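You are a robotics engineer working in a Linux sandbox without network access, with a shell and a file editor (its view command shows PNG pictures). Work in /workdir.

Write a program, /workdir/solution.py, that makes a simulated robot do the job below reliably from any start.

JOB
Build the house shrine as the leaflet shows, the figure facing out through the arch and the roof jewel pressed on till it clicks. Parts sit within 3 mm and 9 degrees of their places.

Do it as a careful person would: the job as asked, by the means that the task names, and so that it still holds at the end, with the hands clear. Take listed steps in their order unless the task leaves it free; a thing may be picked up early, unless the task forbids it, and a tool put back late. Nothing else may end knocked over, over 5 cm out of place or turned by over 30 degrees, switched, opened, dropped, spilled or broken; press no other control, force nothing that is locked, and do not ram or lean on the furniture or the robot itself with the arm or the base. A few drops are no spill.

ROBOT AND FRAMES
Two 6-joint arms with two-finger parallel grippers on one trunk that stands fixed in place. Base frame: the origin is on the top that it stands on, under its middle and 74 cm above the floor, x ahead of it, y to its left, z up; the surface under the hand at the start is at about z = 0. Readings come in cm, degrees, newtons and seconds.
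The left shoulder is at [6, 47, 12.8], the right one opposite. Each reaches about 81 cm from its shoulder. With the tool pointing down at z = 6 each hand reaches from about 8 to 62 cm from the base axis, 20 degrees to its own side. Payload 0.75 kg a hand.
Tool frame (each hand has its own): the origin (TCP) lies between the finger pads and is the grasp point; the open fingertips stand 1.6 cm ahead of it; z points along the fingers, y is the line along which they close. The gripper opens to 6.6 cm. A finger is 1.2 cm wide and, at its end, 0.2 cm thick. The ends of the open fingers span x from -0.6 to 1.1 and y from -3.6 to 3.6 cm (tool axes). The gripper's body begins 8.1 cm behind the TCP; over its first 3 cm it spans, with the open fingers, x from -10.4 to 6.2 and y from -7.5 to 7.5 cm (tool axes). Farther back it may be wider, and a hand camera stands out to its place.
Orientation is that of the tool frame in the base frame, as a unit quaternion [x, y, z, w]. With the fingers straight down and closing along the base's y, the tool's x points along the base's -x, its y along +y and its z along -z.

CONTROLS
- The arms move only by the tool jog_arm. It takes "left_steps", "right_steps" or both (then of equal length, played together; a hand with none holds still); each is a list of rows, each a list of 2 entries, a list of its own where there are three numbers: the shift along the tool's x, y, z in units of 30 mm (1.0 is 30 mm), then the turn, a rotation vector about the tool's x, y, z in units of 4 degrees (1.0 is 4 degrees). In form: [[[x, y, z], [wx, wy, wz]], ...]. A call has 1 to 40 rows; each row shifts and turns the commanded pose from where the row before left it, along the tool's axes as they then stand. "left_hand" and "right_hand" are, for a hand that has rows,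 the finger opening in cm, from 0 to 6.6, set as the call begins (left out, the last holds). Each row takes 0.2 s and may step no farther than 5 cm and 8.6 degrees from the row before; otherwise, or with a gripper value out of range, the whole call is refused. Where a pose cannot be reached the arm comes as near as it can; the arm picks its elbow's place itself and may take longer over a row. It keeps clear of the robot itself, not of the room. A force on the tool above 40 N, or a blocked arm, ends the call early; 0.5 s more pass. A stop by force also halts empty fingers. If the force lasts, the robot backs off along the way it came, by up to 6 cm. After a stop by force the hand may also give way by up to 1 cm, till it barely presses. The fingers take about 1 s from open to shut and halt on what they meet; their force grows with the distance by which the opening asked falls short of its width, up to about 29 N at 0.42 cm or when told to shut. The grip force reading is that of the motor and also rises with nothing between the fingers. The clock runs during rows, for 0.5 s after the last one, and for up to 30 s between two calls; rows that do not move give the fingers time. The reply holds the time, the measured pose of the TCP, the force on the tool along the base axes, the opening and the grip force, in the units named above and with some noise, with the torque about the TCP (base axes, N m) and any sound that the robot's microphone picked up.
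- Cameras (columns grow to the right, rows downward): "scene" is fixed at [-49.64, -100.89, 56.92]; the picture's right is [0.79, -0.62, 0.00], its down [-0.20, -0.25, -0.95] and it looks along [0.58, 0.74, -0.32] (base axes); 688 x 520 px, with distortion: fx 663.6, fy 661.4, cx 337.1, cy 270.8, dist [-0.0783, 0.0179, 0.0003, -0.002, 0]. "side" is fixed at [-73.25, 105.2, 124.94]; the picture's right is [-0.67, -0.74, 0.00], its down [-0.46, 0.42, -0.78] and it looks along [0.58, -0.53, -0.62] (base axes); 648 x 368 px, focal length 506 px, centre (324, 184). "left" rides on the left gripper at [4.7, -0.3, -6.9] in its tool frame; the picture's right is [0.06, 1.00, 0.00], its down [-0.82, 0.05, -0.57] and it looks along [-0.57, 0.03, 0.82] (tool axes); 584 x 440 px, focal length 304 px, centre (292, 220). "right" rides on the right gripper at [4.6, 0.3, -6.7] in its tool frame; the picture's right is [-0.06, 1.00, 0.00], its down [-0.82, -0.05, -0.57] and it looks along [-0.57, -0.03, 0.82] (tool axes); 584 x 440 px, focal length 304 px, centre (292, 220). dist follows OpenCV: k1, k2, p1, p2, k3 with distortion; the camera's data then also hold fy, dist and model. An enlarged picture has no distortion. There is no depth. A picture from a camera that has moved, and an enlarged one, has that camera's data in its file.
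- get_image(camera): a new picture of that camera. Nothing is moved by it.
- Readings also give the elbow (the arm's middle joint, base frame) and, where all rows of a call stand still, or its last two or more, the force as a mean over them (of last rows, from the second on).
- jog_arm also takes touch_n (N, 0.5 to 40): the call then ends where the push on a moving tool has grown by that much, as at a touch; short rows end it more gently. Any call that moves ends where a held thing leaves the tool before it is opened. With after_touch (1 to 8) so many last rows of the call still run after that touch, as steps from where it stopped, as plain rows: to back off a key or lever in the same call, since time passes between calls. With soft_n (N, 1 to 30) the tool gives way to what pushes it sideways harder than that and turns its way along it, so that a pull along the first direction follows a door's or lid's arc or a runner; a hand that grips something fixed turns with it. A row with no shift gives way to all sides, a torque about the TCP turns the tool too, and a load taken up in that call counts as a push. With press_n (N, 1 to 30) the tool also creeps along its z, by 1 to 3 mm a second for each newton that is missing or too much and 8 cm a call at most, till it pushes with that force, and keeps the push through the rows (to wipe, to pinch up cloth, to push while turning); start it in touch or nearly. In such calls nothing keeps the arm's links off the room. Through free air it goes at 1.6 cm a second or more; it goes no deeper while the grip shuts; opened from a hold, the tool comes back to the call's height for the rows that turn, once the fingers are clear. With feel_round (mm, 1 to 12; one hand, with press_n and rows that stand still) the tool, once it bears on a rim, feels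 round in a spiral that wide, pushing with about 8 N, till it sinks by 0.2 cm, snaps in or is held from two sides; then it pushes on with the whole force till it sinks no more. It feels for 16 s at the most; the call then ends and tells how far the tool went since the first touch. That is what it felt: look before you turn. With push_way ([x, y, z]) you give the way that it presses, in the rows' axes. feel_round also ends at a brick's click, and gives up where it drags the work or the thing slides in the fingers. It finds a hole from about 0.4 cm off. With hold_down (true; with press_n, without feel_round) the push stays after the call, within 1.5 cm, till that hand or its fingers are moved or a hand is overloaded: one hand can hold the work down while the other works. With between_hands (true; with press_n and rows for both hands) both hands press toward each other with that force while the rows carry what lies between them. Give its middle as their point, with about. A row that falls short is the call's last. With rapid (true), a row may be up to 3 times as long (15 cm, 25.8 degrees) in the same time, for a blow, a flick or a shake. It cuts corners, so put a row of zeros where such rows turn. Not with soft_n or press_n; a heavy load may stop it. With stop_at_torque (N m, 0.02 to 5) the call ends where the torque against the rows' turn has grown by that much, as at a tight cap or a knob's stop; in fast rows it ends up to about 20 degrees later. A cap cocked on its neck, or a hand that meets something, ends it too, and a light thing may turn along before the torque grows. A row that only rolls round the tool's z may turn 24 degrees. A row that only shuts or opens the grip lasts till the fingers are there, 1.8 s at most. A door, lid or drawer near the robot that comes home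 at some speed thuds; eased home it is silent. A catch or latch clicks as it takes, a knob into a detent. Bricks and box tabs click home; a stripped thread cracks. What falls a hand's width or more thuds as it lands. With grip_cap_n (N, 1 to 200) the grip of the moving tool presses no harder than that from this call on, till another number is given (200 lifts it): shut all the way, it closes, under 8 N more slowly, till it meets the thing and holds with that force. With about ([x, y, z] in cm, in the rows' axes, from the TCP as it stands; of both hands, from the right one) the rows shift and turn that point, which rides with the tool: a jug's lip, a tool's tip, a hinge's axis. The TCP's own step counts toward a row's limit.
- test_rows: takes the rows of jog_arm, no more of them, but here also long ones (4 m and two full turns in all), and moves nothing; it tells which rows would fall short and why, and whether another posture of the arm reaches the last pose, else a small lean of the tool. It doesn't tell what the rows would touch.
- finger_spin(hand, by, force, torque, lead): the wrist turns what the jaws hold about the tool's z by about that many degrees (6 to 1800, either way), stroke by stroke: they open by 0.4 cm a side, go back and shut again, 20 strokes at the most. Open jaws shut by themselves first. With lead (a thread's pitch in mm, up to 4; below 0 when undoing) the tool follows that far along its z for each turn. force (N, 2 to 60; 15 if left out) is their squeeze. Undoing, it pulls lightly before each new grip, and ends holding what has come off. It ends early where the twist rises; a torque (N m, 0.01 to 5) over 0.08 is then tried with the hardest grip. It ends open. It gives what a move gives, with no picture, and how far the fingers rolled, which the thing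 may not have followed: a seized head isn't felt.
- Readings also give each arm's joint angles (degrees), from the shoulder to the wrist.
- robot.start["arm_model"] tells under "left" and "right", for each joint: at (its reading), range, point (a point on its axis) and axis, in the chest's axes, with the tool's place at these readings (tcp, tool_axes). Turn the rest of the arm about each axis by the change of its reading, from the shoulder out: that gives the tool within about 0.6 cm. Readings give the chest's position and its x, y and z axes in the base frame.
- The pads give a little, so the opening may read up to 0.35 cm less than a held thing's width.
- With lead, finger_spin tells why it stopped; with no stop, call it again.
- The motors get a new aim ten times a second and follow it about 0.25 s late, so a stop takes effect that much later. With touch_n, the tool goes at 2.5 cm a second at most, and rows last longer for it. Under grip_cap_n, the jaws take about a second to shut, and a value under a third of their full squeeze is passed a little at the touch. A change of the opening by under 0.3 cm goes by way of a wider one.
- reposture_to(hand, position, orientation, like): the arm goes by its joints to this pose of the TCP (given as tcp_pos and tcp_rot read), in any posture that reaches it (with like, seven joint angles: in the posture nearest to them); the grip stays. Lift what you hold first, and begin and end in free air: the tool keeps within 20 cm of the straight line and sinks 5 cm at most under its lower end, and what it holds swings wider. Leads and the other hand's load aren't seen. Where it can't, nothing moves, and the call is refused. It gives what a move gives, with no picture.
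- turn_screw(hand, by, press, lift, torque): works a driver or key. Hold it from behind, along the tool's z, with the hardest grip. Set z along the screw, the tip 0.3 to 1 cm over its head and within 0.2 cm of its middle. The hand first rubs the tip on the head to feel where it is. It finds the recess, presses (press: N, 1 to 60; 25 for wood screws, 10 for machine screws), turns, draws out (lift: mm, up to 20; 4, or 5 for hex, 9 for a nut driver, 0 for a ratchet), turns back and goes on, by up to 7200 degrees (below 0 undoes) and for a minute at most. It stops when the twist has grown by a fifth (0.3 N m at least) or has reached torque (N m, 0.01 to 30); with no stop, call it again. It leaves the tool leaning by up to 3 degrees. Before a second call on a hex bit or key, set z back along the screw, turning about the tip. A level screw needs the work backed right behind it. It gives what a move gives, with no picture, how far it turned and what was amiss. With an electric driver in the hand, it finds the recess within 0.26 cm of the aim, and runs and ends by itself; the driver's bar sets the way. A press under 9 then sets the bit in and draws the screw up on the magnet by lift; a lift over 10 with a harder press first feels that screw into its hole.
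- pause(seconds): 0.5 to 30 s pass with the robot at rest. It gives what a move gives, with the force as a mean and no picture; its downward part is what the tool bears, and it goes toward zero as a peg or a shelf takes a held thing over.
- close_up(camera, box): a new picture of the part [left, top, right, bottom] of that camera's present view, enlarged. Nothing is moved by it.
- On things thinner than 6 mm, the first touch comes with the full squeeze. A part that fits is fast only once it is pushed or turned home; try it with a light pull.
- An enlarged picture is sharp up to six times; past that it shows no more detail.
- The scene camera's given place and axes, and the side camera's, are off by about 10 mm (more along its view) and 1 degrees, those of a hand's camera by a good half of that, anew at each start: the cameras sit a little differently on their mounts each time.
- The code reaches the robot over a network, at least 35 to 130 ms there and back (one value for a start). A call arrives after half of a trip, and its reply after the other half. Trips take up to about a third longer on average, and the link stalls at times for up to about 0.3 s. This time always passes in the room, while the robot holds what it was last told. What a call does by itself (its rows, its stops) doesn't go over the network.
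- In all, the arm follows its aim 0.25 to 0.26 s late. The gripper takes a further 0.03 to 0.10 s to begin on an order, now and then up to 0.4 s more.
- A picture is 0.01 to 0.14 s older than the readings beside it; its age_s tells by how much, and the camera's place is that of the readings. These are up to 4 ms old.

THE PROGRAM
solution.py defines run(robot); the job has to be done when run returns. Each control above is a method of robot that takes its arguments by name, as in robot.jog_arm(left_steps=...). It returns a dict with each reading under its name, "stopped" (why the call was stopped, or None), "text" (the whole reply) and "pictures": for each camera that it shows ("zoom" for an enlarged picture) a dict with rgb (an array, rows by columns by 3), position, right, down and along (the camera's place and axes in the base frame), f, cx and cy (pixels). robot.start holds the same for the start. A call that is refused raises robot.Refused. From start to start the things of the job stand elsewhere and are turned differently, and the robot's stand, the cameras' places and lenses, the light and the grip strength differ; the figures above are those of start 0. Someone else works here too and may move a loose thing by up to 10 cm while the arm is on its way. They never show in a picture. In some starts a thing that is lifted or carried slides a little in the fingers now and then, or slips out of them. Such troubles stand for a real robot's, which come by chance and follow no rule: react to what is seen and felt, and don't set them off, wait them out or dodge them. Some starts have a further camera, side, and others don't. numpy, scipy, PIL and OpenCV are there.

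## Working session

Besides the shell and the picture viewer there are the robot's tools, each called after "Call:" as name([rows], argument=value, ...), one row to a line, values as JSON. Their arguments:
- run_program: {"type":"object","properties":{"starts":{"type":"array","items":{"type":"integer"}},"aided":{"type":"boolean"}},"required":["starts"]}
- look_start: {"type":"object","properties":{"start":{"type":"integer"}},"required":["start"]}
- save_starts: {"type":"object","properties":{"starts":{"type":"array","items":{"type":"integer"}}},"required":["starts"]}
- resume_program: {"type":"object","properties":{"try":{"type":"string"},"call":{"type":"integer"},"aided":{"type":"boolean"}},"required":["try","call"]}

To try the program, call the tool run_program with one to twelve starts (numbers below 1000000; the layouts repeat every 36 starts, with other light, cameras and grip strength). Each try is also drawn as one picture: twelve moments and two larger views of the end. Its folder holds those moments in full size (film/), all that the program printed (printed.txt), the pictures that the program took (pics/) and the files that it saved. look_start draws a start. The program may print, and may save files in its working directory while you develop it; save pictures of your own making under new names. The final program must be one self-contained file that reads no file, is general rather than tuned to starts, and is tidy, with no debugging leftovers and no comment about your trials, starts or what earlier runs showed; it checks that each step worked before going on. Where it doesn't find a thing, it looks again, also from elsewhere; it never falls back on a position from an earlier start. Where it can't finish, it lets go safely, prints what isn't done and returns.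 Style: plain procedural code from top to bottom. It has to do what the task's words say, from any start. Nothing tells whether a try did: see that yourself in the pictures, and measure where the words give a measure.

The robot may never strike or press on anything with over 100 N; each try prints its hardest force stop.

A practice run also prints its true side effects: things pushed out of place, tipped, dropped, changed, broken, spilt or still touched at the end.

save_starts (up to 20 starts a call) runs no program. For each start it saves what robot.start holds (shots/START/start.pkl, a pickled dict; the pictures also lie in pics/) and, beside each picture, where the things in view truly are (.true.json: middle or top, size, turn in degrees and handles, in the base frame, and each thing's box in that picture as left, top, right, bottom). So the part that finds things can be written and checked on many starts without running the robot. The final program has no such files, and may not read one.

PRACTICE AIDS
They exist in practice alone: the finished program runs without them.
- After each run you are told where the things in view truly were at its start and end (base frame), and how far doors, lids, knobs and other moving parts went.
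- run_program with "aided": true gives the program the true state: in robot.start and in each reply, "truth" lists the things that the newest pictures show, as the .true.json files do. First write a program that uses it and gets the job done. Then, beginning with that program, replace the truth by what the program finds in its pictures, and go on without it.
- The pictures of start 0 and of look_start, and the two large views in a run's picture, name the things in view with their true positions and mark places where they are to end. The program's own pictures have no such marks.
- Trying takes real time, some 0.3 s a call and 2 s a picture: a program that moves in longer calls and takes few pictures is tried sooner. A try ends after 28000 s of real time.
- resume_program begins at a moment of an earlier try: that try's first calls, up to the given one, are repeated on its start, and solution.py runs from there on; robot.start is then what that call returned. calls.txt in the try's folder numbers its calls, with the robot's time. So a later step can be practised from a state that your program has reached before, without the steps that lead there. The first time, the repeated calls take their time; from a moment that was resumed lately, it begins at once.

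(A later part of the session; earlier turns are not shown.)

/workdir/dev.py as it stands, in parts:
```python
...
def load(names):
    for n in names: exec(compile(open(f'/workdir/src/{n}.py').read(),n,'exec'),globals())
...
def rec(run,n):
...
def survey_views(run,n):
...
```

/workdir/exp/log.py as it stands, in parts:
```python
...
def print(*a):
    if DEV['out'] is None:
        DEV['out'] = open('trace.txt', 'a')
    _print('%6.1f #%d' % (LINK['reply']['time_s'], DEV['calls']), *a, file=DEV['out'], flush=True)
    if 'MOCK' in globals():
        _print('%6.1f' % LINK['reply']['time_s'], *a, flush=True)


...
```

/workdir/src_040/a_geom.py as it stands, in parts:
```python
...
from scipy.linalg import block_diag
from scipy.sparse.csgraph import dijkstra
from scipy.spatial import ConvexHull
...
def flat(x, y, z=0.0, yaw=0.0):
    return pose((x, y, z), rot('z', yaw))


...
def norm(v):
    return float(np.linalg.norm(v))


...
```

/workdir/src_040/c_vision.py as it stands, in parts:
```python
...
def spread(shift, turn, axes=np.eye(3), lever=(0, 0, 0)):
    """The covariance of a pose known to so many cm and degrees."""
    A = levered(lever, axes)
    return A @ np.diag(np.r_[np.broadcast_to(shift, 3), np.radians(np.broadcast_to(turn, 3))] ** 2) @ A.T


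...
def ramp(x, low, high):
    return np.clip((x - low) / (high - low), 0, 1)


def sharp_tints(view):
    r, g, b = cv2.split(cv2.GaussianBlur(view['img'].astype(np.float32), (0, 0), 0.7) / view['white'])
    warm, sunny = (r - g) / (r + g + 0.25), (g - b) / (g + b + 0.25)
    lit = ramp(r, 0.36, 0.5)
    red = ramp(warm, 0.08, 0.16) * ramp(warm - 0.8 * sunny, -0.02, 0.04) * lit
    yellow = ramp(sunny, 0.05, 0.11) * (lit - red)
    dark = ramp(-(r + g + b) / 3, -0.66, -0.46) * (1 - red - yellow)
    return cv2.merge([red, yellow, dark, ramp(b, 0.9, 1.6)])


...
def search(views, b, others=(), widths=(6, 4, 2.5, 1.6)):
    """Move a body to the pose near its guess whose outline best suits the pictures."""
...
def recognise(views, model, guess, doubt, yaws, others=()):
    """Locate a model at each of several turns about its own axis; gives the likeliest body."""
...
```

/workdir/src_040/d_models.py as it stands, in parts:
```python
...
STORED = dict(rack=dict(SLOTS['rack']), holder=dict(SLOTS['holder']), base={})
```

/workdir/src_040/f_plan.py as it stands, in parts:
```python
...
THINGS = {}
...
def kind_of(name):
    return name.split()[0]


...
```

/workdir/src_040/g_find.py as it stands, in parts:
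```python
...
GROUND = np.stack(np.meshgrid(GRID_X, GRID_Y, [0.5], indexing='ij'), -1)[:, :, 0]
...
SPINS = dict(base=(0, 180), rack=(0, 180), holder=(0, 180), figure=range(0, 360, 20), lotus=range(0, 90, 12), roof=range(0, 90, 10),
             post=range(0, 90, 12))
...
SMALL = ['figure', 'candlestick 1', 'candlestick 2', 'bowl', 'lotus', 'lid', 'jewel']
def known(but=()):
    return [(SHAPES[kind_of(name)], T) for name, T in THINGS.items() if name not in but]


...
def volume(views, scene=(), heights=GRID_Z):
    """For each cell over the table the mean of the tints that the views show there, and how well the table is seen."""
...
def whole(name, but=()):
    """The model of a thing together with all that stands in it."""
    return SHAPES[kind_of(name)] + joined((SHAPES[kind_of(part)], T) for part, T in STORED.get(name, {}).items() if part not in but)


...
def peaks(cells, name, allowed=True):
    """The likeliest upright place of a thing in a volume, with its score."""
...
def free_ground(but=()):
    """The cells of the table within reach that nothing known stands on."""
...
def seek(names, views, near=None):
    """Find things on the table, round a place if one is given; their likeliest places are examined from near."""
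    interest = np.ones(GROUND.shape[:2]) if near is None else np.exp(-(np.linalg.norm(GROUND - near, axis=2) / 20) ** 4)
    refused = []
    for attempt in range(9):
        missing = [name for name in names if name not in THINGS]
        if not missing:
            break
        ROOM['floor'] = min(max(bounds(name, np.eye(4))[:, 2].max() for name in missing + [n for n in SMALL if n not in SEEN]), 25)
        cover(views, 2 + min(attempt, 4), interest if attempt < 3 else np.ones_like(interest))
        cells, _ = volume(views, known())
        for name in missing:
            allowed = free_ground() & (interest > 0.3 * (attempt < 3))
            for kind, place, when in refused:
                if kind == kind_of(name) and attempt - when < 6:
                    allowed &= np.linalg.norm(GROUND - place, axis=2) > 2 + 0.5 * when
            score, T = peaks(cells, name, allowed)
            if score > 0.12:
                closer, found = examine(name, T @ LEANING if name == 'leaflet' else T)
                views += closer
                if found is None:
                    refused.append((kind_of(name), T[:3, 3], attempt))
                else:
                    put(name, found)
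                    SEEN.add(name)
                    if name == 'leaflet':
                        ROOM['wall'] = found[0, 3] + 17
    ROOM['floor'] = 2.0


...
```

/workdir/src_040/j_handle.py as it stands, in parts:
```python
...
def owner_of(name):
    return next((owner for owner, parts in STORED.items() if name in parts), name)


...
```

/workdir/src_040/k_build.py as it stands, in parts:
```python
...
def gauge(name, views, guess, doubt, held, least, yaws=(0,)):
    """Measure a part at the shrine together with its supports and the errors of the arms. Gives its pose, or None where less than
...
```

View /tmp/a.png

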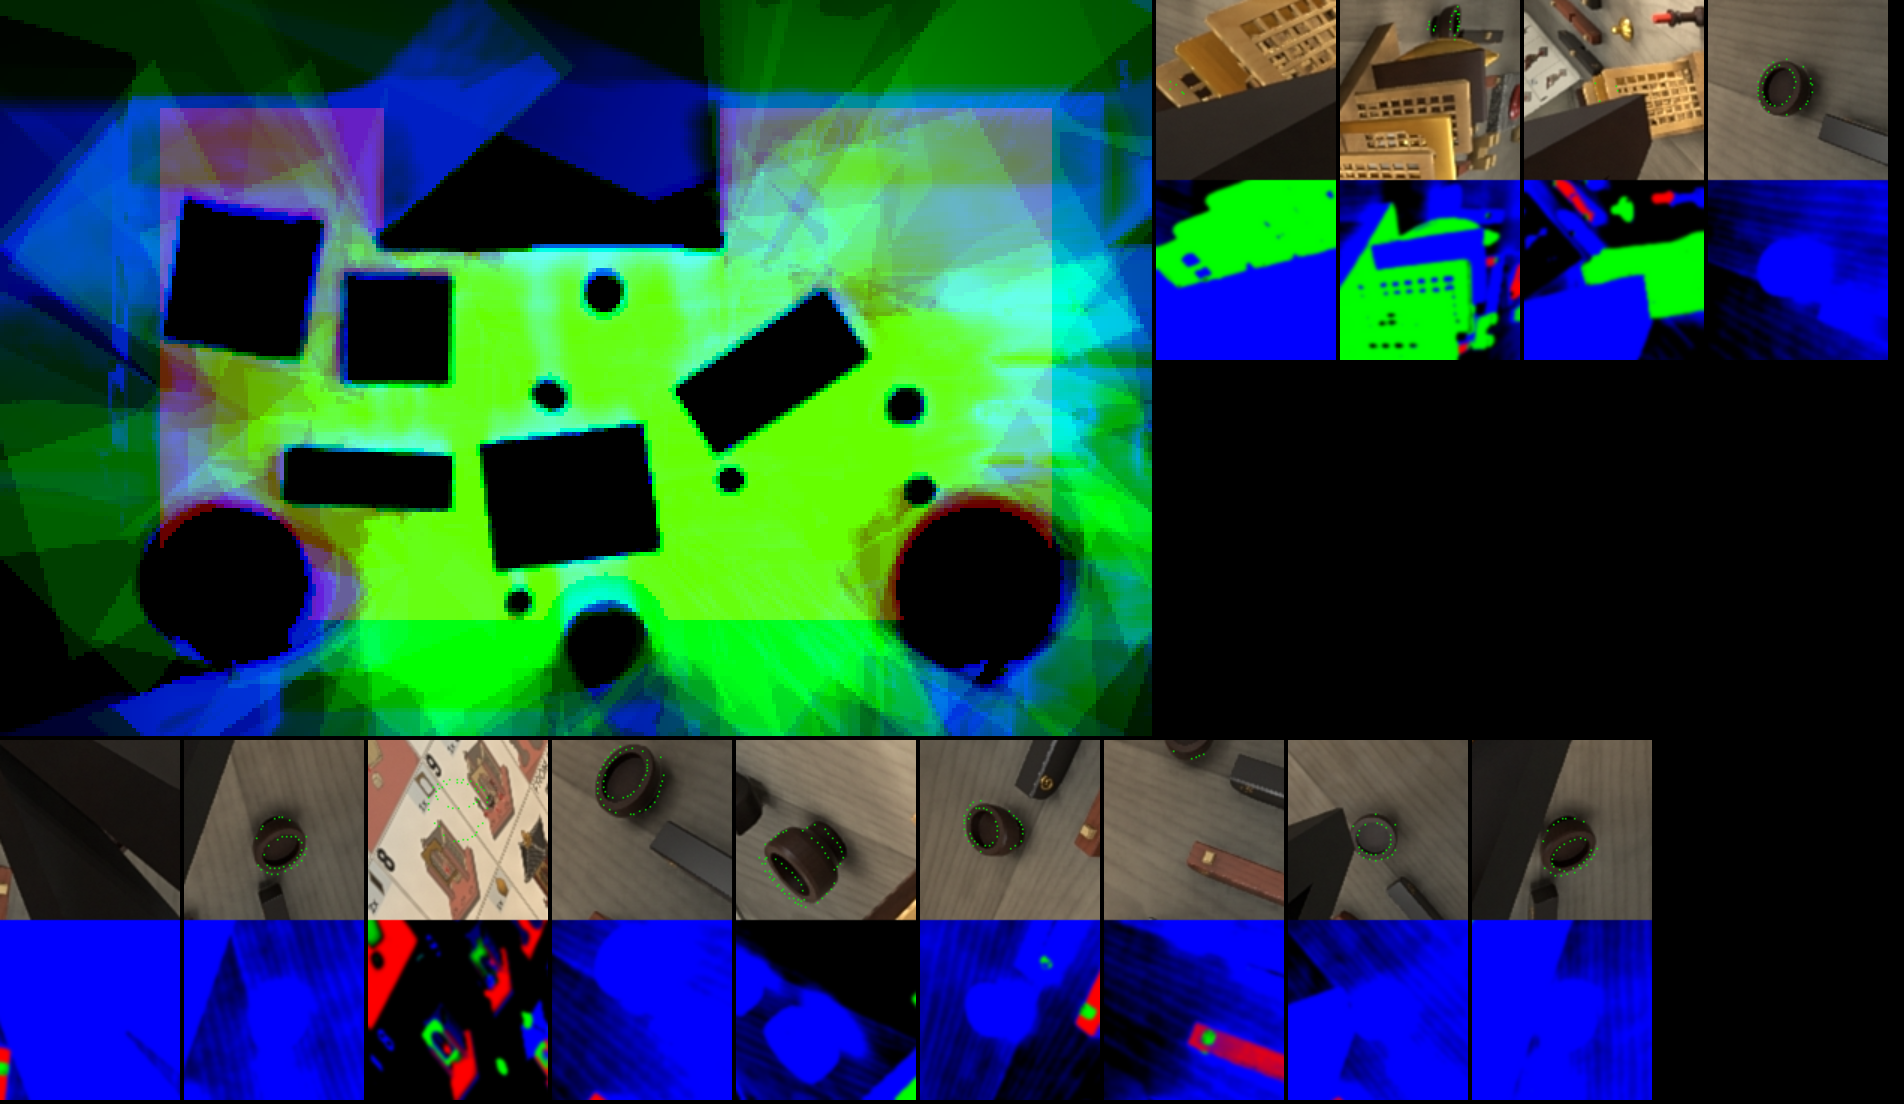

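```bash
cd /workdir; cat > t.py <<'EOF'
import re,glob
from collections import defaultdict
import numpy as np
E=defaultdict(list);S=defaultdict(list);P=defaultdict(list)
for p in sorted(glob.glob('runs/0[34][0-9]_*/trace.txt')):
    if p[5:8] not in ('034','038','039','040'): continue
    last=None
    for l in open(p):
        m=re.search(r'#\d+ (\D+?)( \d)? peak (\S+)',l)
        if m: last=(m[1],float(m[3]))
        m=re.search(r'examined (\D+?)( \d)? \[.* share (\S+) suits (\S+)',l)
        if m:
            sh,su=float(m[3]),float(m[4]);E[m[1]].append((sh,su,p[5:18]))
            if last: P[last[0]].append((last[1],sh>.5,p[14:18]));last=None
        m=re.search(r'sight \d+ (\D+?)( \d)? (left|right) (\w+) share (\S+) suits (\S+)',l)
        if m: S[m[1]].append((float(m[5]),float(m[6]),p[5:18]))
for name,D in (('examine',E),('sight',S)):
    for k,v in D.items():
        g=sorted((round(a+b,2),a,b,r[-4:]) for a,b,r in v if a>.45)
        print(name,k,len(v),'low share',sum(a<=.45 for a,_,_ in v),g[:3])
for k,v in P.items():
    print(k,'true peaks',sorted((a,r) for a,ok,r in v if ok)[:4],'false',sorted(((a,r) for a,ok,r in v if not ok),reverse=True)[:12])
EOF
python t.py
```

```text
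examine leaflet 32 low share 0 [(0.76, 0.76, 0.0, '5057'), (0.8, 0.8, 0.0, '6041'), (0.85, 0.85, 0.0, '2027')]
examine rack 35 low share 1 [(1.05, 0.61, 0.44, '5046'), (1.06, 0.64, 0.42, '5046'), (1.14, 0.71, 0.43, '5046')]
examine holder 33 low share 0 [(1.15, 0.72, 0.43, '6016'), (1.25, 0.89, 0.36, '5061'), (1.29, 0.9, 0.39, '6025')]
examine roof 45 low share 10 [(0.87, 0.76, 0.11, '6041'), (0.9, 0.82, 0.08, '6047'), (0.96, 0.7, 0.26, '2036')]
examine ceiling 33 low share 0 [(1.22, 0.66, 0.56, '6037'), (1.27, 0.73, 0.54, '2042'), (1.47, 0.84, 0.63, '6047')]
examine figure 32 low share 0 [(0.92, 0.63, 0.29, '5052'), (1.02, 0.72, 0.3, '6041'), (1.03, 0.82, 0.21, '5061')]
examine candlestick 64 low share 0 [(1.04, 0.61, 0.43, '5046'), (1.26, 0.9, 0.36, '5052'), (1.32, 0.97, 0.35, '6012')]
examine bowl 43 low share 9 [(0.86, 0.58, 0.28, '5052'), (0.89, 0.61, 0.28, '5046'), (0.97, 0.63, 0.34, '6012')]
examine lotus 32 low share 0 [(1.28, 0.88, 0.4, '6020'), (1.3, 0.89, 0.41, '5046'), (1.36, 0.89, 0.47, '6025')]
examine lid 32 low share 0 [(1.37, 0.89, 0.48, '5046'), (1.42, 0.88, 0.54, '6032'), (1.42, 0.91, 0.51, '6025')]
examine jewel 35 low share 0 [(1.03, 0.59, 0.44, '5052'), (1.35, 0.93, 0.42, '2039'), (1.46, 0.94, 0.52, '5046')]
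examine base 46 low share 0 [(1.0, 0.58, 0.42, '2031'), (1.25, 0.94, 0.31, '2027'), (1.25, 0.97, 0.28, '2035')]
examine post 27 low share 24 [(0.71, 0.47, 0.24, '6047'), (1.34, 0.91, 0.43, '6047'), (1.4, 0.98, 0.42, '6047')]
sight candlestick 78 low share 0 [(1.11, 0.88, 0.23, '5057'), (1.12, 0.88, 0.24, '6020'), (1.29, 0.97, 0.32, '6028')]
sight base 31 low share 0 [(1.64, 0.97, 0.67, '2049'), (1.7, 0.96, 0.74, '2046'), (1.71, 0.94, 0.77, '5057')]
sight halo 31 low share 0 [(1.15, 0.51, 0.64, '5046'), (1.16, 0.56, 0.6, '5052'), (1.19, 0.57, 0.62, '5057')]
sight lotus 42 low share 0 [(1.2, 0.49, 0.71, '6047'), (1.41, 0.83, 0.58, '5052'), (1.44, 0.87, 0.57, '6012')]
sight figure 39 low share 0 [(0.93, 0.59, 0.34, '6036'), (0.93, 0.64, 0.29, '5043'), (0.98, 0.61, 0.37, '5052')]
sight post 127 low share 0 [(0.9, 0.48, 0.42, '6016'), (1.13, 0.75, 0.38, '5049'), (1.19, 0.93, 0.26, '6047')]
sight plain 32 low share 3 [(0.81, 0.49, 0.32, '6044'), (0.85, 0.47, 0.38, '2027'), (0.95, 0.55, 0.4, '5043')]
sight lattice 60 low share 3 [(0.97, 0.48, 0.49, '5043'), (0.98, 0.49, 0.49, '6044'), (0.99, 0.47, 0.52, '6036')]
sight arch 30 low share 0 [(1.31, 0.75, 0.56, '6040'), (1.33, 0.64, 0.69, '2027'), (1.38, 0.65, 0.73, '6034')]
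sight bowl 33 low share 0 [(1.04, 1.0, 0.04, '6047'), (1.08, 1.0, 0.08, '2039'), (1.13, 0.97, 0.16, '6028')]
sight lid 31 low share 0 [(1.55, 0.79, 0.76, '6046'), (1.56, 0.78, 0.78, '2035'), (1.56, 0.79, 0.77, '5041')]
sight ceiling 30 low share 1 [(1.51, 0.92, 0.59, '2039'), (1.55, 0.96, 0.59, '5057'), (1.64, 0.98, 0.66, '6046')]
sight roof 31 low share 0 [(1.12, 0.81, 0.31, '6047'), (1.17, 0.81, 0.36, '2027'), (1.18, 0.79, 0.39, '6020')]
sight jewel 38 low share 1 [(1.65, 1.0, 0.65, '2049'), (1.65, 1.0, 0.65, '5057'), (1.66, 0.98, 0.68, '5055')]
leaflet true peaks [(0.16, '6041'), (0.27, '6047'), (0.4, '2036'), (0.4, '5055')] false []
rack true peaks [(0.3, '5046'), (0.32, '6040'), (0.33, '5046'), (0.34, '6032')] false [(0.38, '6044')]
holder true peaks [(0.45, '6016'), (0.52, '6030'), (0.56, '6028'), (0.57, '5061')] false []
roof true peaks [(0.23, '6030'), (0.24, '6043'), (0.24, '6044'), (0.25, '2042')] false []
ceiling true peaks [(1.0, '5057'), (1.01, '6032'), (1.02, '2036'), (1.03, '2046')] false []
figure true peaks [(0.43, '6028'), (0.51, '5041'), (0.52, '2042'), (0.53, '5055')] false []
candlestick true peaks [(0.47, '6043'), (0.63, '5049'), (0.64, '6040'), (0.65, '6041')] false []
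bowl true peaks [(0.4, '5052'), (0.43, '6040'), (0.48, '6025'), (0.48, '6044')] false [(0.51, '6041'), (0.47, '6041'), (0.46, '6041'), (0.45, '6041'), (0.44, '6041'), (0.43, '6041'), (0.41, '6041'), (0.41, '6041'), (0.41, '6041')]
lotus true peaks [(0.69, '6037'), (0.7, '5057'), (0.71, '2035'), (0.71, '6034')] false []
lid true peaks [(0.6, '6040'), (0.64, '6020'), (0.66, '5052'), (0.68, '2042')] false []
jewel true peaks [(0.65, '2042'), (0.65, '5057'), (0.66, '2039'), (0.67, '6036')] false []
post true peaks [] false [(0.2, '2036'), (0.19, '2036'), (0.19, '2036'), (0.19, '2036'), (0.17, '2036'), (0.16, '2036'), (0.14, '2036'), (0.13, '2036'), (0.13, '2036'), (0.13, '2036'), (0.13, '2036'), (0.13, '2036')]
```

```bash
cd /workdir; head -24 src/a_geom.py; python - <<'EOF'
p='src/c_vision.py';s=open(p).read()
old='''def sharp_tints(view):
    r, g, b = cv2.split(cv2.GaussianBlur(view['img'].astype(np.float32), (0, 0), 0.7) / view['white'])
'''
new='''def lighting(view):
    """For each pixel, the share of the usual light that falls round it."""
    coarse = cv2.resize(np.float32(view['img']) / view['white'], None, fx=18 / view['f'], fy=18 / view['f'], interpolation=cv2.INTER_AREA)
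    return cv2.resize(np.clip(percentile_filter(coarse.max(2), 75, 9), 0.55, 1), view['img'].shape[1::-1])


def sharp_tints(view):
    r, g, b = cv2.split(cv2.GaussianBlur(view['img'].astype(np.float32), (0, 0), 0.7) / view['white'])
'''
assert s.count(old)==1
s=s.replace(old,new).replace("dark = ramp(-(r + g + b) / 3, -0.66, -0.46)","dark = ramp(-(r + g + b) / 3 / lighting(view), -0.66, -0.46)")
open(p,'w').write(s)
p='src/a_geom.py';s=open(p).read()
s=s.replace("from scipy.sparse.csgraph","from scipy.ndimage import percentile_filter\nfrom scipy.sparse.csgraph");open(p,'w').write(s)
EOF
cat > t.py <<'EOF'
import dev,sys
from dev import *
G=dev.__dict__;new=G['lighting']
for run in sys.argv[1:]:
    n=max(int(os.path.basename(p)[:3]) for p in glob.glob(f'runs/{run}/rec/*examine_jewel*') if int(os.path.basename(p)[:3])<16)
    V=survey_views(run,n);last=int([l for l in open(f'runs/{run}/trace.txt') if 'examined jewel' in l][0].split()[1][1:])
    try: truth_=pickle.load(open(f'runs/{run}/state_survey.pkl','rb'))['THINGS']
    except FileNotFoundError: truth_=dict(THINGS,bowl=flat(43,-44.5))
    for nm in SMALL+['roof']: THINGS.pop(nm,None)
    first=int([l for l in open(f'runs/{run}/trace.txt') if 'figure peak' in l][0].split()[1][1:])
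    out=run[-4:]
    for f in (lambda v:1,new):
        G['lighting']=f;W=[dict(v,layers={}) for v in V if v['k']<=first+1]
        THINGS.pop('roof',None);cells,_=volume(W,known());fg=free_ground();out+=' ||'
        for nm in ('roof','bowl','candlestick 1'):
            if nm=='bowl': THINGS['roof']=truth_['roof'];cells,_=volume(W,known());fg=free_ground()
            m=np.min([np.linalg.norm(GROUND-truth_[o][:3,3],axis=2) for o in truth_ if kind_of(o)==kind_of(nm)],axis=0)<3
            s,T=peaks(cells,nm,fg&~m);out+=' %s %.2f/%.2f'%(nm[:4],peaks(cells,nm,m)[0],s)
    print(out,flush=True)
EOF
(OMP_NUM_THREADS=1 python t.py 040_start6041 040_start6047 040_start6040 040_start6025 040_start6043 039_start6028 039_start6020 &  OMP_NUM_THREADS=1 python t.py 038_start5052 038_start5046 038_start5057 040_start6044 039_start6030 039_start6012 039_start6016; wait)
```

```text
import re
from collections import namedtuple
from itertools import product

import cv2
import numpy as np
from scipy.linalg import block_diag
from scipy.sparse.csgraph import dijkstra
from scipy.spatial import ConvexHull
from scipy.spatial.distance import cdist
from scipy.spatial.transform import Rotation


# ---------------------------------------------------------------- poses (4x4, cm)

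def pose(p=(0, 0, 0), R=None):
    T = np.eye(4)
    T[:3, 3] = p
    if R is not None:
        T[:3, :3] = R
    return T


def rot(axis, degrees):
6041 || roof 0.34/0.21 bowl 0.24/0.52 cand 0.72/0.42 || roof 0.30/0.18 bowl 0.46/0.53 cand 0.72/0.39
5052 || roof 0.25/0.20 bowl 0.48/0.28 cand 0.72/0.33 || roof 0.24/0.16 bowl 0.48/0.28 cand 0.72/0.33
6047 || roof 0.32/0.20 bowl 0.54/0.39 cand 0.80/0.33 || roof 0.25/0.18 bowl 0.56/0.38 cand 0.83/0.39
5046 || roof 0.31/0.19 bowl 0.64/0.29 cand 0.74/0.34 || roof 0.29/0.16 bowl 0.64/0.28 cand 0.74/0.34
6040 || roof 0.25/0.21 bowl 0.45/0.31 cand 0.69/0.29 || roof 0.23/0.19 bowl 0.45/0.31 cand 0.69/0.30
5057 || roof 0.30/0.22 bowl 0.55/0.43 cand 0.64/0.45 || roof 0.24/0.16 bowl 0.57/0.39 cand 0.71/0.45
6025 || roof 0.31/0.21 bowl 0.45/0.45 cand 0.76/0.38 || roof 0.27/0.17 bowl 0.45/0.43 cand 0.76/0.40
6044 || roof 0.23/0.16 bowl 0.47/0.34 cand 0.83/0.34 || roof 0.23/0.16 bowl 0.47/0.34 cand 0.83/0.34
6043 || roof 0.24/0.18 bowl 0.65/0.34 cand 0.74/0.32 || roof 0.25/0.18 bowl 0.65/0.34 cand 0.74/0.32
6030 || roof 0.30/0.22 bowl 0.56/0.33 cand 0.79/0.41 || roof 0.28/0.21 bowl 0.56/0.33 cand 0.78/0.41
6028 || roof 0.26/0.22 bowl 0.64/0.34 cand 0.67/0.44 || roof 0.26/0.14 bowl 0.64/0.32 cand 0.67/0.45
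6012 || roof 0.30/0.19 bowl 0.52/0.37 cand 0.78/0.33 || roof 0.26/0.17 bowl 0.51/0.37 cand 0.78/0.34
6020 || roof 0.22/0.16 bowl 0.50/0.27 cand 0.72/0.35 || roof 0.20/0.14 bowl 0.50/0.27 cand 0.71/0.35
6016 || roof 0.31/0.19 bowl 0.70/0.43 cand 0.80/0.49 || roof 0.30/0.17 bowl 0.70/0.43 cand 0.80/0.49
```

```bash
cd /workdir; python - <<'EOF'
p='src/g_find.py';s=open(p).read()
old='''        for name in missing:
            allowed = free_ground() & (interest > 0.3 * (attempt < 3))
            for kind, place, when in refused:
                if kind == kind_of(name) and attempt - when < 6:
                    allowed &= np.linalg.norm(GROUND - place, axis=2) > 2 + 0.5 * when
            score, T = peaks(cells, name, allowed)
            if score > 0.12:
'''
new='''        for name in missing * min(1 + attempt, 3):
            allowed = free_ground() & (interest > 0.3 * (attempt < 3))
            for kind, place, when in refused:
                if kind == kind_of(name) and attempt - when < 6:
                    allowed &= np.linalg.norm(GROUND - place, axis=2) > 2.5 + 0.3 * when
            score, T = peaks(cells, name, allowed)
            if score > 0.12 and name not in THINGS:
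'''
assert s.count(old)==1
open(p,'w').write(s.replace(old,new))
EOF
cat > t.py <<'EOF'
import dev,sys
from dev import *
G=dev.__dict__;new=G['lighting']
for run in sys.argv[1:]:
    out=run[-4:]
    for p in sorted(glob.glob(f'runs/{run}/rec/*')):
        n,kind,name=os.path.basename(p)[:-4].split('_');n=int(n)
        if name.rstrip('12') not in ('jewel','roof','bowl','candlestick','figure','plain') or name=='plain' and kind=='gauge' and n%3: continue
        res=[]
        for f in (lambda v:1,new):
            G['lighting']=f;R=rec(run,n);nm=R['name']
            if kind=='gauge':
                T=gauge(nm,R['views'],R['guess'],R['doubt'],R['held'],R['least'],R['yaws']);res.append((T,0,0))
            else:
                o=owner_of(nm);fam=[o]+list(STORED.get(o,{}));T=R['guess'] if kind=='examine' else THINGS[o]
                b=recognise(R['views'][:3 if nm=='figure' else 2],whole(o),T,spread((.5,.5,.1),(.3,.3,3)),SPINS.get(kind_of(nm),[0]) if kind=='examine' else [0],known(fam));res.append((b['T'],b['share'],b['suits']))
        (A,s0,u0),(B,s1,u1)=res
        if A is None or B is None:
            if (A is None)!=(B is None): out+=f' [{n} {name} None {A is None}]'
        elif norm((A-B)[:3,3])>.05 or abs(s0+u0-s1-u1)>.07: out+=' [%d %s %s d%.2f %.2f+%.2f>%.2f+%.2f]'%(n,kind[0],name[:4],norm((A-B)[:3,3]),s0,u0,s1,u1)
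    print(out,flush=True)
EOF
(OMP_NUM_THREADS=1 python t.py 040_start6041 040_start6047 039_start6028 039_start6034 &  OMP_NUM_THREADS=1 python t.py 038_start5052 038_start5057  039_start6020 040_start6044; wait)
```

```text
6041 [4 e roof d0.00 0.75+0.11>0.76+0.24] [8 e cand d0.00 0.95+0.45>0.95+0.54] [9 e bowl d0.79 0.04+0.03>0.08+0.05] [14 e bowl d0.36 0.14+0.05>0.15+0.07] [15 e bowl d0.06 0.07+0.05>0.06+0.02] [18 e bowl d0.08 0.06+0.01>0.05+0.00]
6047 [4 e roof d0.00 0.82+0.08>0.82+0.27] [110 s bowl d0.00 1.00+0.05>1.00+0.51] [115 s cand d0.00 0.99+0.54>0.99+0.68] [120 s cand d0.00 0.98+0.47>0.98+0.54] [135 s roof d0.00 0.82+0.32>0.82+0.51] [141 g jewe d0.06 0.00+0.00>0.00+0.00]
5052 [60 g plai d0.09 0.00+0.00>0.00+0.00] [93 s bowl d0.00 0.94+0.45>0.94+0.57] [98 s cand d0.00 0.97+0.66>0.97+0.77] [119 e roof d0.26 0.14+0.02>0.11+0.02] [120 e roof d0.40 0.17+0.07>0.17+0.06] [121 e roof d0.23 0.17+0.03>0.18+0.04] [122 e roof d0.10 0.16+0.05>0.17+0.05] [123 e roof d0.10 0.27+0.11>0.29+0.11] [124 e roof d0.57 0.18+0.02>0.17+0.04] [125 e roof d0.30 0.14+0.03>0.15+0.02] [127 e roof d0.82 0.20+0.08>0.21+0.09] [128 e roof d0.64 0.19+0.07>0.21+0.09] [129 e roof d0.01 0.83+0.34>0.84+0.41]
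6028 [85 s bowl d0.00 0.97+0.16>0.97+0.54] [90 s cand d0.00 0.97+0.36>0.97+0.72] [95 s cand d0.00 0.97+0.32>0.97+0.51] [110 s roof d0.00 0.84+0.57>0.83+0.41]
5057 [4 e roof d0.00 0.80+0.21>0.80+0.37] [7 e cand d0.00 0.90+0.42>0.91+0.55] [86 s bowl d0.00 0.93+0.27>0.93+0.52] [91 s cand d0.00 0.91+0.25>0.89+0.48] [96 s cand d0.00 0.95+0.47>0.95+0.61] [111 s roof d0.00 0.77+0.50>0.78+0.57]
6034 [4 e roof d0.02 0.87+0.52>0.86+0.25] [88 s bowl d0.00 1.00+0.41>1.00+0.32] [93 s cand d0.00 0.98+0.55>0.98+0.77] [98 s cand d0.00 1.00+0.56>1.00+0.65] [113 s roof d0.01 0.81+0.44>0.81+0.53]
6020 [4 e roof d0.00 0.81+0.41>0.81+0.53] [7 e cand d0.00 0.94+0.52>0.94+0.59] [60 g plai d0.18 0.00+0.00>0.00+0.00] [88 s bowl d0.00 0.98+0.41>0.98+0.59] [96 s cand d0.00 0.97+0.44>0.97+0.75] [101 s cand d0.00 0.89+0.30>0.88+0.64] [117 g roof d0.16 0.00+0.00>0.00+0.00]
6044 [4 e roof d0.02 0.84+0.28>0.85+0.33] [8 e cand d0.00 0.97+0.60>0.97+0.69] [87 s bowl d0.00 1.00+0.70>1.00+0.57] [97 s cand d0.00 0.96+0.55>0.96+0.72]
```

```bash
cd /workdir; sed -n '/===== plain/,/===== lattice 1/p' runs/040_start6032/trace.txt | sed 's/ sd \[[^]]*\]//; s/  */ /g' | cut -c1-190 | head -110
```

```text
 761.7 #482 ===== plain
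 775.2 #489 sight 53 plain right True share 0.63 suits 0.62 [ 0.01 -0.01 0.03 0.07 -0.12 -0.06]
 776.7 #490 poise 1 [-0.05 -0.17 2.84 1.32 -2.31 0.03] q [ 36. -7. 113. 0. 77. -135.]
 778.3 #491 sink 1.70: 1.70 [ 0.04 0.01 0.86 -2.08 0.19] fz 1.4
 779.9 #492 sink 0.60: 0.55 [-0.01 -0.01 0.71 -0.79 -0.34] fz 0.9
 781.5 #493 sink -0.05: -0.04 [ 0.04 -0. 0.38 -0.33 0.14] fz 1.6
 783.6 #494 grasped plain right gap 0.4 24.3 tilt 1
 796.4 #502 gauge 54 plain ++ OK 0.87 [0.89 0.85] moved [-0.33 0.18 -0.17 0.86 1.43 0.12] off [-0.37 0.19 14.66 0.78 1.92 0.41] [0.04 0.01] [ 0.05 -0.01]
 799.9 #504 poise 2 [-0.07 0. 2.36 -0.35 0.52 -0.01] q [ 71. 1. 78. 1. 100. -107.]
 801.6 #505 sink 13.00: 13.21 [-0.06 -0.1 -0.23 0.52 -0.21] fz 1.6
 803.4 #506 sink 13.00: 12.80 [-0. 0. 0. 0.06 0.26] fz 1.7
 805.2 #507 sink 13.00: 13.10 [-0.04 0.01 -0.11 0.05 -0.09] fz -0.2
 809.0 #512 gauge 55 plain +++ OK 0.77 [0.72 0.79 0.8 ] moved [ 0.2 0.02 0.05 0.2 -0.77 -0.11] off [ 0.2 -0.01 13.12 0.09 -0.83 -0.28] [0.04 0.04] [0.04 0.04]
 812.4 #513 sink 12.70: 12.58 [ 0.11 0.02 0.43 -0.25 0.18] fz 2.4
 815.3 #514 sink 11.90: 11.89 [-0. -0.03 0.43 -0.25 0.09] fz 8.2
 815.3 #516 gauge 56 plain ++ OK 0.82 [0.79 0.85] moved [-0.02 -0.02 -0. 0.1 0.08 0. ] off [-0. 0. 11.87 0.53 -0.16 -0.85] [-0.01 -0.08] [0.03 0.05]
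 818.0 #517 sink 11.67: 11.88 [-0.02 -0.11 0.07 -0.06 0.1 ] fz 11.2
 818.0 #517 >> feed_panel False
 818.0 #517 >> insert False
 819.8 #520 gauge 57 plain ++ OK 0.84 [0.81 0.88] moved [ 0.08 0.14 -0.14 0.8 -0.19 0.1 ] off [ 0.03 0.18 13.75 1.32 -0.01 -0.22] [ 0.04 -0.03] [0.04 0.02]
 823.3 #522 poise 2 [-0.02 -0.08 2.58 -0.74 0.43 0.23] q [ 71. -0. 79. 1. 98. -107.]
 825.1 #523 sink 13.00: 13.23 [-0.17 -0.07 -0.4 0.55 -0.31] fz 0.3
 826.9 #524 sink 13.00: 12.84 [ 0.09 0. -0.28 -0.03 0.4 ] fz 2.3
 828.6 #525 sink 13.00: 12.87 [-0.02 -0.11 -0.51 0.08 0.17] fz 1.1
 828.6 #527 gauge 58 plain ++ OK 0.83 [0.81 0.85] moved [-0. 0.06 -0.02 0.12 -0.04 0.03] off [-0.02 -0.04 12.85 -0.38 0.04 0.26] [ 0.04 -0.03] [0.04 0.01]
 831.6 #528 sink 12.70: 12.60 [ 0.08 -0.03 -0.27 -0.19 0.28] fz 2.0
 834.4 #529 sink 11.90: 11.78 [ 0.03 0.05 0.08 -0.06 -0.16] fz 1.8
 834.4 #531 gauge 59 plain ++ OK 0.82 [0.81 0.84] moved [-0.05 -0.03 -0.02 -0. 0.25 -0.05] off [-0.02 0.02 11.76 0.08 0.18 -0.1 ] [ 0.05 -0.03] [ 0.04 -0. ]
 837.2 #532 sink 11.54: 11.67 [0.02 0.04 0.07 0.19 0.36] fz 10.1
 837.2 #534 gauge 60 plain ++ OK 0.82 [0.79 0.85] moved [ 0.06 -0.03 0.01 -0.11 -0.36 -0.05] off [ 0.01 0.03 11.67 -0.04 -0.18 0.73] [ 0.05 -0.03] [ 0.16 -0.05]
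 839.9 #535 sink 11.32: 11.67 [ 0.01 -0.18 -0.38 0.05 0.31] fz 12.1
 839.9 #535 >> feed_panel False
 839.9 #535 >> insert False
 846.7 #540 gauge 61 plain ++ OK 0.92 [0.97 0.86] moved [ 0.43 -0.06 0.09 -0.54 -1.87 -0.02] off [ 0.42 -0.2 13.94 -0.6 -1.47 0.53] [-0. 0.04] [0.06 0.04]
 849.0 #541 poise 1 [ 0.02 -0.12 2.24 -0.5 0.27 0.15] q [ 73. 0. 80. -1. 98. -106.]
 850.8 #542 sink 13.00: 13.16 [-0.01 -0.17 -0.39 0.4 0.06] fz 2.4
 852.6 #543 sink 13.00: 12.79 [-0.03 0.04 -0.04 -0.07 0.07] fz 2.1
 854.4 #544 sink 13.00: 12.87 [ 0.01 0.01 -0.04 -0.07 -0.05] fz 0.7
 858.7 #549 gauge 62 plain +++ OK 0.77 [0.83 0.63 0.86] moved [-0.39 -0.18 0.03 -0.96 1.74 0.13] off [-0.39 -0.16 12.86 -1. 1.67 0.14] [-0.03 0.06] [0.05 0.06]
 862.1 #550 sink 12.70: 12.91 [-0.12 0.1 -0.88 0.27 0.27] fz 1.1
 864.9 #551 sink 11.90: 11.86 [-0.04 -0.09 -0.99 0.17 -0.15] fz 1.7
 864.9 #553 gauge 63 plain ++ OK 0.72 [0.63 0.85] moved [-0.06 0.01 -0.03 -0.01 0.07 0.05] off [-0.11 -0.06 11.83 -1. 0.23 -0.19] [-0.01 0.04] [0.04 0.04]
 867.6 #554 sink 11.61: 11.75 [-0.13 -0.14 -1.22 0.23 -0.21] fz 9.2
 867.6 #556 gauge 64 plain ++ OK 0.71 [0.62 0.83] moved [ 0.06 -0.03 0.01 -0.07 -0.17 0.04] off [-0.1 -0.1 11.76 -1.3 0.07 0.39] [0. 0.03] [ 0.08 -0.06]
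 870.3 #557 sink 11.54: 11.75 [-0.04 -0.06 -1.18 0.06 -0.17] fz 7.7
 871.9 #558 sink 11.38: 11.74 [-0.04 -0.11 -1.3 0.06 -0.17] fz 11.2
 871.9 #558 >> feed_panel False
 871.9 #558 >> insert False
 873.7 #561 gauge 65 plain ++ OK 0.81 [0.79 0.83] moved [-0.01 0.18 0.04 1.06 -0.15 0.1 ] off [-0.11 0.11 13.89 -0.13 0.02 -0.21] [-0.02 0.01] [0.04 0.02]
 873.7 #561 poise 0 [-0.1 0.11 2.19 -0.13 0.02 -0.21] q [ 71. 0. 80. 0. 99. -106.]
 876.6 #562 sink 13.00: 13.28 [-0.09 -0.15 -0.24 0.26 0.26] fz 1.6
 878.4 #563 sink 13.00: 12.80 [ 0.1 0.11 0.33 -0.31 -0.18] fz 1.9
 880.2 #564 sink 13.00: 12.94 [-0.05 -0.07 -0.02 0.15 -0.19] fz 1.9
 880.2 #566 gauge 66 plain ++ OK 0.78 [0.76 0.81] moved [-0.03 0.08 -0.02 0.24 0.04 -0.01] off [-0.07 0. 12.91 0.23 0.19 -0.02] [-0.03 0.02] [0.03 0.01]
 883.1 #567 sink 12.70: 12.59 [-0.01 -0.02 0.23 0.08 -0.01] fz 2.8
 885.9 #568 sink 11.90: 11.98 [-0.05 -0.07 0.23 -0.04 0.02] fz 2.0
 885.9 #570 gauge 67 plain ++ OK 0.78 [0.73 0.84] moved [-0. 0.02 -0.04 0.1 0.01 -0.01] off [-0.05 -0.05 11.94 0.33 -0.04 -0.07] [-0.03 0.02] [0.02 0.02]
 888.8 #571 sink 11.72: 11.76 [-0.05 0. 0.45 -0.04 0.01] fz 1.8
 888.8 #573 gauge 68 plain ++ OK 0.77 [0.72 0.82] moved [-0. -0.02 0.01 0.02 -0.02 0.01] off [-0.05 -0.01 11.77 0.46 -0.06 -0.1 ] [-0.03 0.01] [0.02 0.02]
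 891.5 #574 sink 11.55: 11.75 [-0.1 -0.12 0.23 0.06 0.01] fz 8.8
 893.1 #575 sink 11.38: 11.74 [-0.11 -0.2 -0.11 0.05 0.02] fz 11.2
 893.1 #575 >> feed_panel False
 893.1 #575 >> insert False
 899.1 #580 gauge 69 plain ++ OK 0.78 [0.84 0.68] moved [ 0.32 -0.11 0.14 -0.66 -1.4 -0.42] off [ 0.17 -0.4 14.22 -0.89 -1.24 -0.41] [-0.03 0.04] [0.05 0.04]
 902.6 #582 poise 2 [ 0.04 -0.19 2.66 -1.01 0.27 0.14] q [ 73. -0. 79. -1. 98. -106.]
 904.4 #583 sink 13.00: 13.21 [ 0.07 -0.19 -0.55 0.41 0.05] fz 2.3
 906.2 #584 sink 13.00: 13.00 [-0.03 -0.02 -0.32 0.05 0.06] fz 0.9
 908.0 #585 sink 13.00: 13.00 [-0.01 0.06 -0.31 0.05 0.17] fz 1.5
 913.5 #590 gauge 70 plain +++ OK 0.67 [0.83 0.47 0.7 ] moved [-0.03 -0.02 0.04 -0.11 0.12 0.01] off [-0.05 0.08 12.98 -0.31 0.06 0.1 ] [-0.04 0.06] [0.06 0.05]
 917.0 #591 sink 12.70: 12.49 [ 0.06 -0.01 -0.31 -0.17 0. ] fz 1.2
 919.8 #592 sink 11.90: 11.90 [-0.05 -0.03 -0.2 0.07 -0.1 ] fz 2.2
 919.8 #594 gauge 71 plain ++ OK 0.83 [0.8 0.87] moved [-0.23 0.02 -0.03 0.11 1.26 0.18] off [-0.28 0.02 11.86 -0.09 1.33 -0.07] [-0.03 0.02] [0.06 0.04]
 922.7 #595 sink 11.65: 11.83 [-0.08 -0.08 -0.42 0.16 -0.35] fz 5.8
 924.3 #596 sink 11.46: 11.81 [-0.06 -0.09 -0.53 0.04 -0.35] fz 6.7
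 925.9 #597 sink 11.29: 11.46 [-0.07 -0.06 -0.42 0.04 -0.34] fz 6.1
 925.9 #599 gauge 72 plain ++ OK 0.83 [0.8 0.87] moved [-1.32 0.03 0.06 0.01 7.16 -0.07] off [-0.84 0. 11.5 -0.45 7.2 -0.7 ] [-1.14 0. ] [0.06 0.04]
 925.9 #599 >> feed_panel False
 925.9 #599 >> insert False
 929.1 #602 gauge 73 plain ++ OK 0.82 [0.8 0.86] moved [-0.12 0.11 -0.09 0.79 0.37 -0.01] off [-1.6 0.12 14.28 0.23 7.57 -0.52] [ 0.15 -0.01] [0.04 0.01]
 931.5 #603 poise 1 [-0.05 -0.04 2.54 -0.55 0.47 0.15] q [ 68. 2. 78. 8. 101. -109.]
 933.3 #604 sink 13.00: 13.09 [-0.02 -0.15 -0.32 0.47 0.09] fz 2.4
 935.1 #605 sink 13.00: 13.14 [ 0.01 -0.05 -0.31 0. 0.1 ] fz 2.5
 936.9 #606 sink 13.00: 13.07 [ 0.1 -0.02 -0.3 -0.23 -0.01] fz 2.1
 936.9 #608 gauge 74 plain ++ OK 0.80 [0.84 0.71] moved [-0.03 -0.08 0.1 -0.45 0.27 0.1 ] off [ 0.16 -0.09 13.16 -0.75 0.04 0.01] [-0.03 -0.02] [0.04 0.01]
 940.0 #609 sink 12.70: 12.66 [-0.03 0.01 -0.52 0.15 0.04] fz 1.4
 942.8 #610 sink 11.90: 11.87 [-0. -0.08 -0.4 0.04 -0.04] fz 1.7
 942.8 #612 gauge 75 plain ++ OK 0.75 [0.78 0.71] moved [ 0.01 -0.01 0.01 -0.1 0.01 0.04] off [-0. -0.09 11.89 -0.5 0.04 0.07] [-0.02 -0.02] [0.05 0.01]
 945.5 #613 sink 11.67: 11.84 [ 0. -0.16 -0.73 0.16 -0.02] fz 9.5
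 945.5 #613 >> feed_panel False
 945.5 #613 >> insert False
 952.2 #618 gauge 76 plain ++ OK 0.82 [0.88 0.71] moved [ 0.17 -0.06 0.06 -0.27 -0.98 -0.16] off [ 0.22 -0.26 14.09 -1.02 -0.93 0.02] [-0.04 0.02] [0.03 0.03]
 952.2 #618 poise 0 [ 0.22 -0.25 2.39 -1.01 -0.93 0.02] q [ 67. 2. 77. 8. 101. -110.]
 955.1 #619 sink 13.00: 13.25 [-0.08 -0.2 -0.33 0.35 -0.17] fz 1.3
 956.9 #620 sink 13.00: 12.87 [ 0.08 -0.01 0.02 -0.11 -0.13] fz 1.6
 958.6 #621 sink 13.00: 13.12 [-0.04 0.04 0.01 0. 0.09] fz 1.6
 965.1 #626 gauge 77 plain +++ OK 0.78 [0.85 0.68 0.8 ] moved [-0.03 -0.03 0.08 -0.25 0.01 -0.33] off [ 0.01 0.02 13.09 -0.14 0.01 -0.05] [-0.06 0.03] [0.04 0.03]
 968.3 #627 sink 12.70: 12.70 [-0.03 -0.04 -0.15 0.13 0.08] fz 2.3
 971.1 #628 sink 11.90: 11.85 [ 0.05 -0.07 -0.04 -0.11 0.22] fz 6.6
 971.1 #630 gauge 78 plain ++ OK 0.78 [0.73 0.86] moved [-0.51 0.03 -0.08 0.17 2.96 0.12] off [-0.37 0. 11.75 0.11 2.86 -0.68] [-0.27 -0.08] [0.05 0.06]
 971.1 #630 >> feed_panel False
 971.1 #630 >> insert False
 974.0 #633 gauge 79 plain ++ OK 0.76 [0.69 0.87] moved [-0.08 0.04 -0.07 -0.02 0.19 0.14] off [-0.45 -0.04 14.01 -0.02 3.18 0.46] [-0.04 -0.05] [ 0.03 -0.03]
 974.0 #633 poise 0 [-0.45 -0.05 2.31 -0.02 3.18 0.46] q [ 68. 3. 77. 7. 102. -109.]
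 976.8 #634 sink 13.00: 13.31 [-0.12 -0.14 -0.75 0.47 -0.23] fz 1.0
 978.6 #635 sink 13.00: 12.79 [-0.04 -0.01 -0.41 0.13 -0.07] fz 1.8
 980.4 #636 sink 13.00: 12.95 [ 0.02 -0.05 -0.53 0.01 0.03] fz 2.6
 980.4 #638 gauge 80 plain ++ OK 0.87 [0.87 0.87] moved [0. 0.02 0.01 0.19 0.02 0.05] off [ 0.02 -0.07 12.96 -0.34 0.03 -0.32] [-0.04 -0.04] [0.03 0.05]
 983.2 #639 sink 12.70: 12.79 [-0. -0.02 -0.24 0.15 -0.19] fz 0.8
 986.0 #640 sink 11.90: 11.79 [ 0.03 -0.06 -0.03 0.03 0.09] fz 6.0
 986.0 #642 gauge 81 plain ++ OK 0.86 [0.84 0.9 ] moved [ 0.02 -0.01 -0.02 -0.01 -0.14 -0.04] off [ 0.03 0. 11.77 -0.05 -0.11 1.09] [-0.02 -0.04] [ 0.05 -0.09]
```

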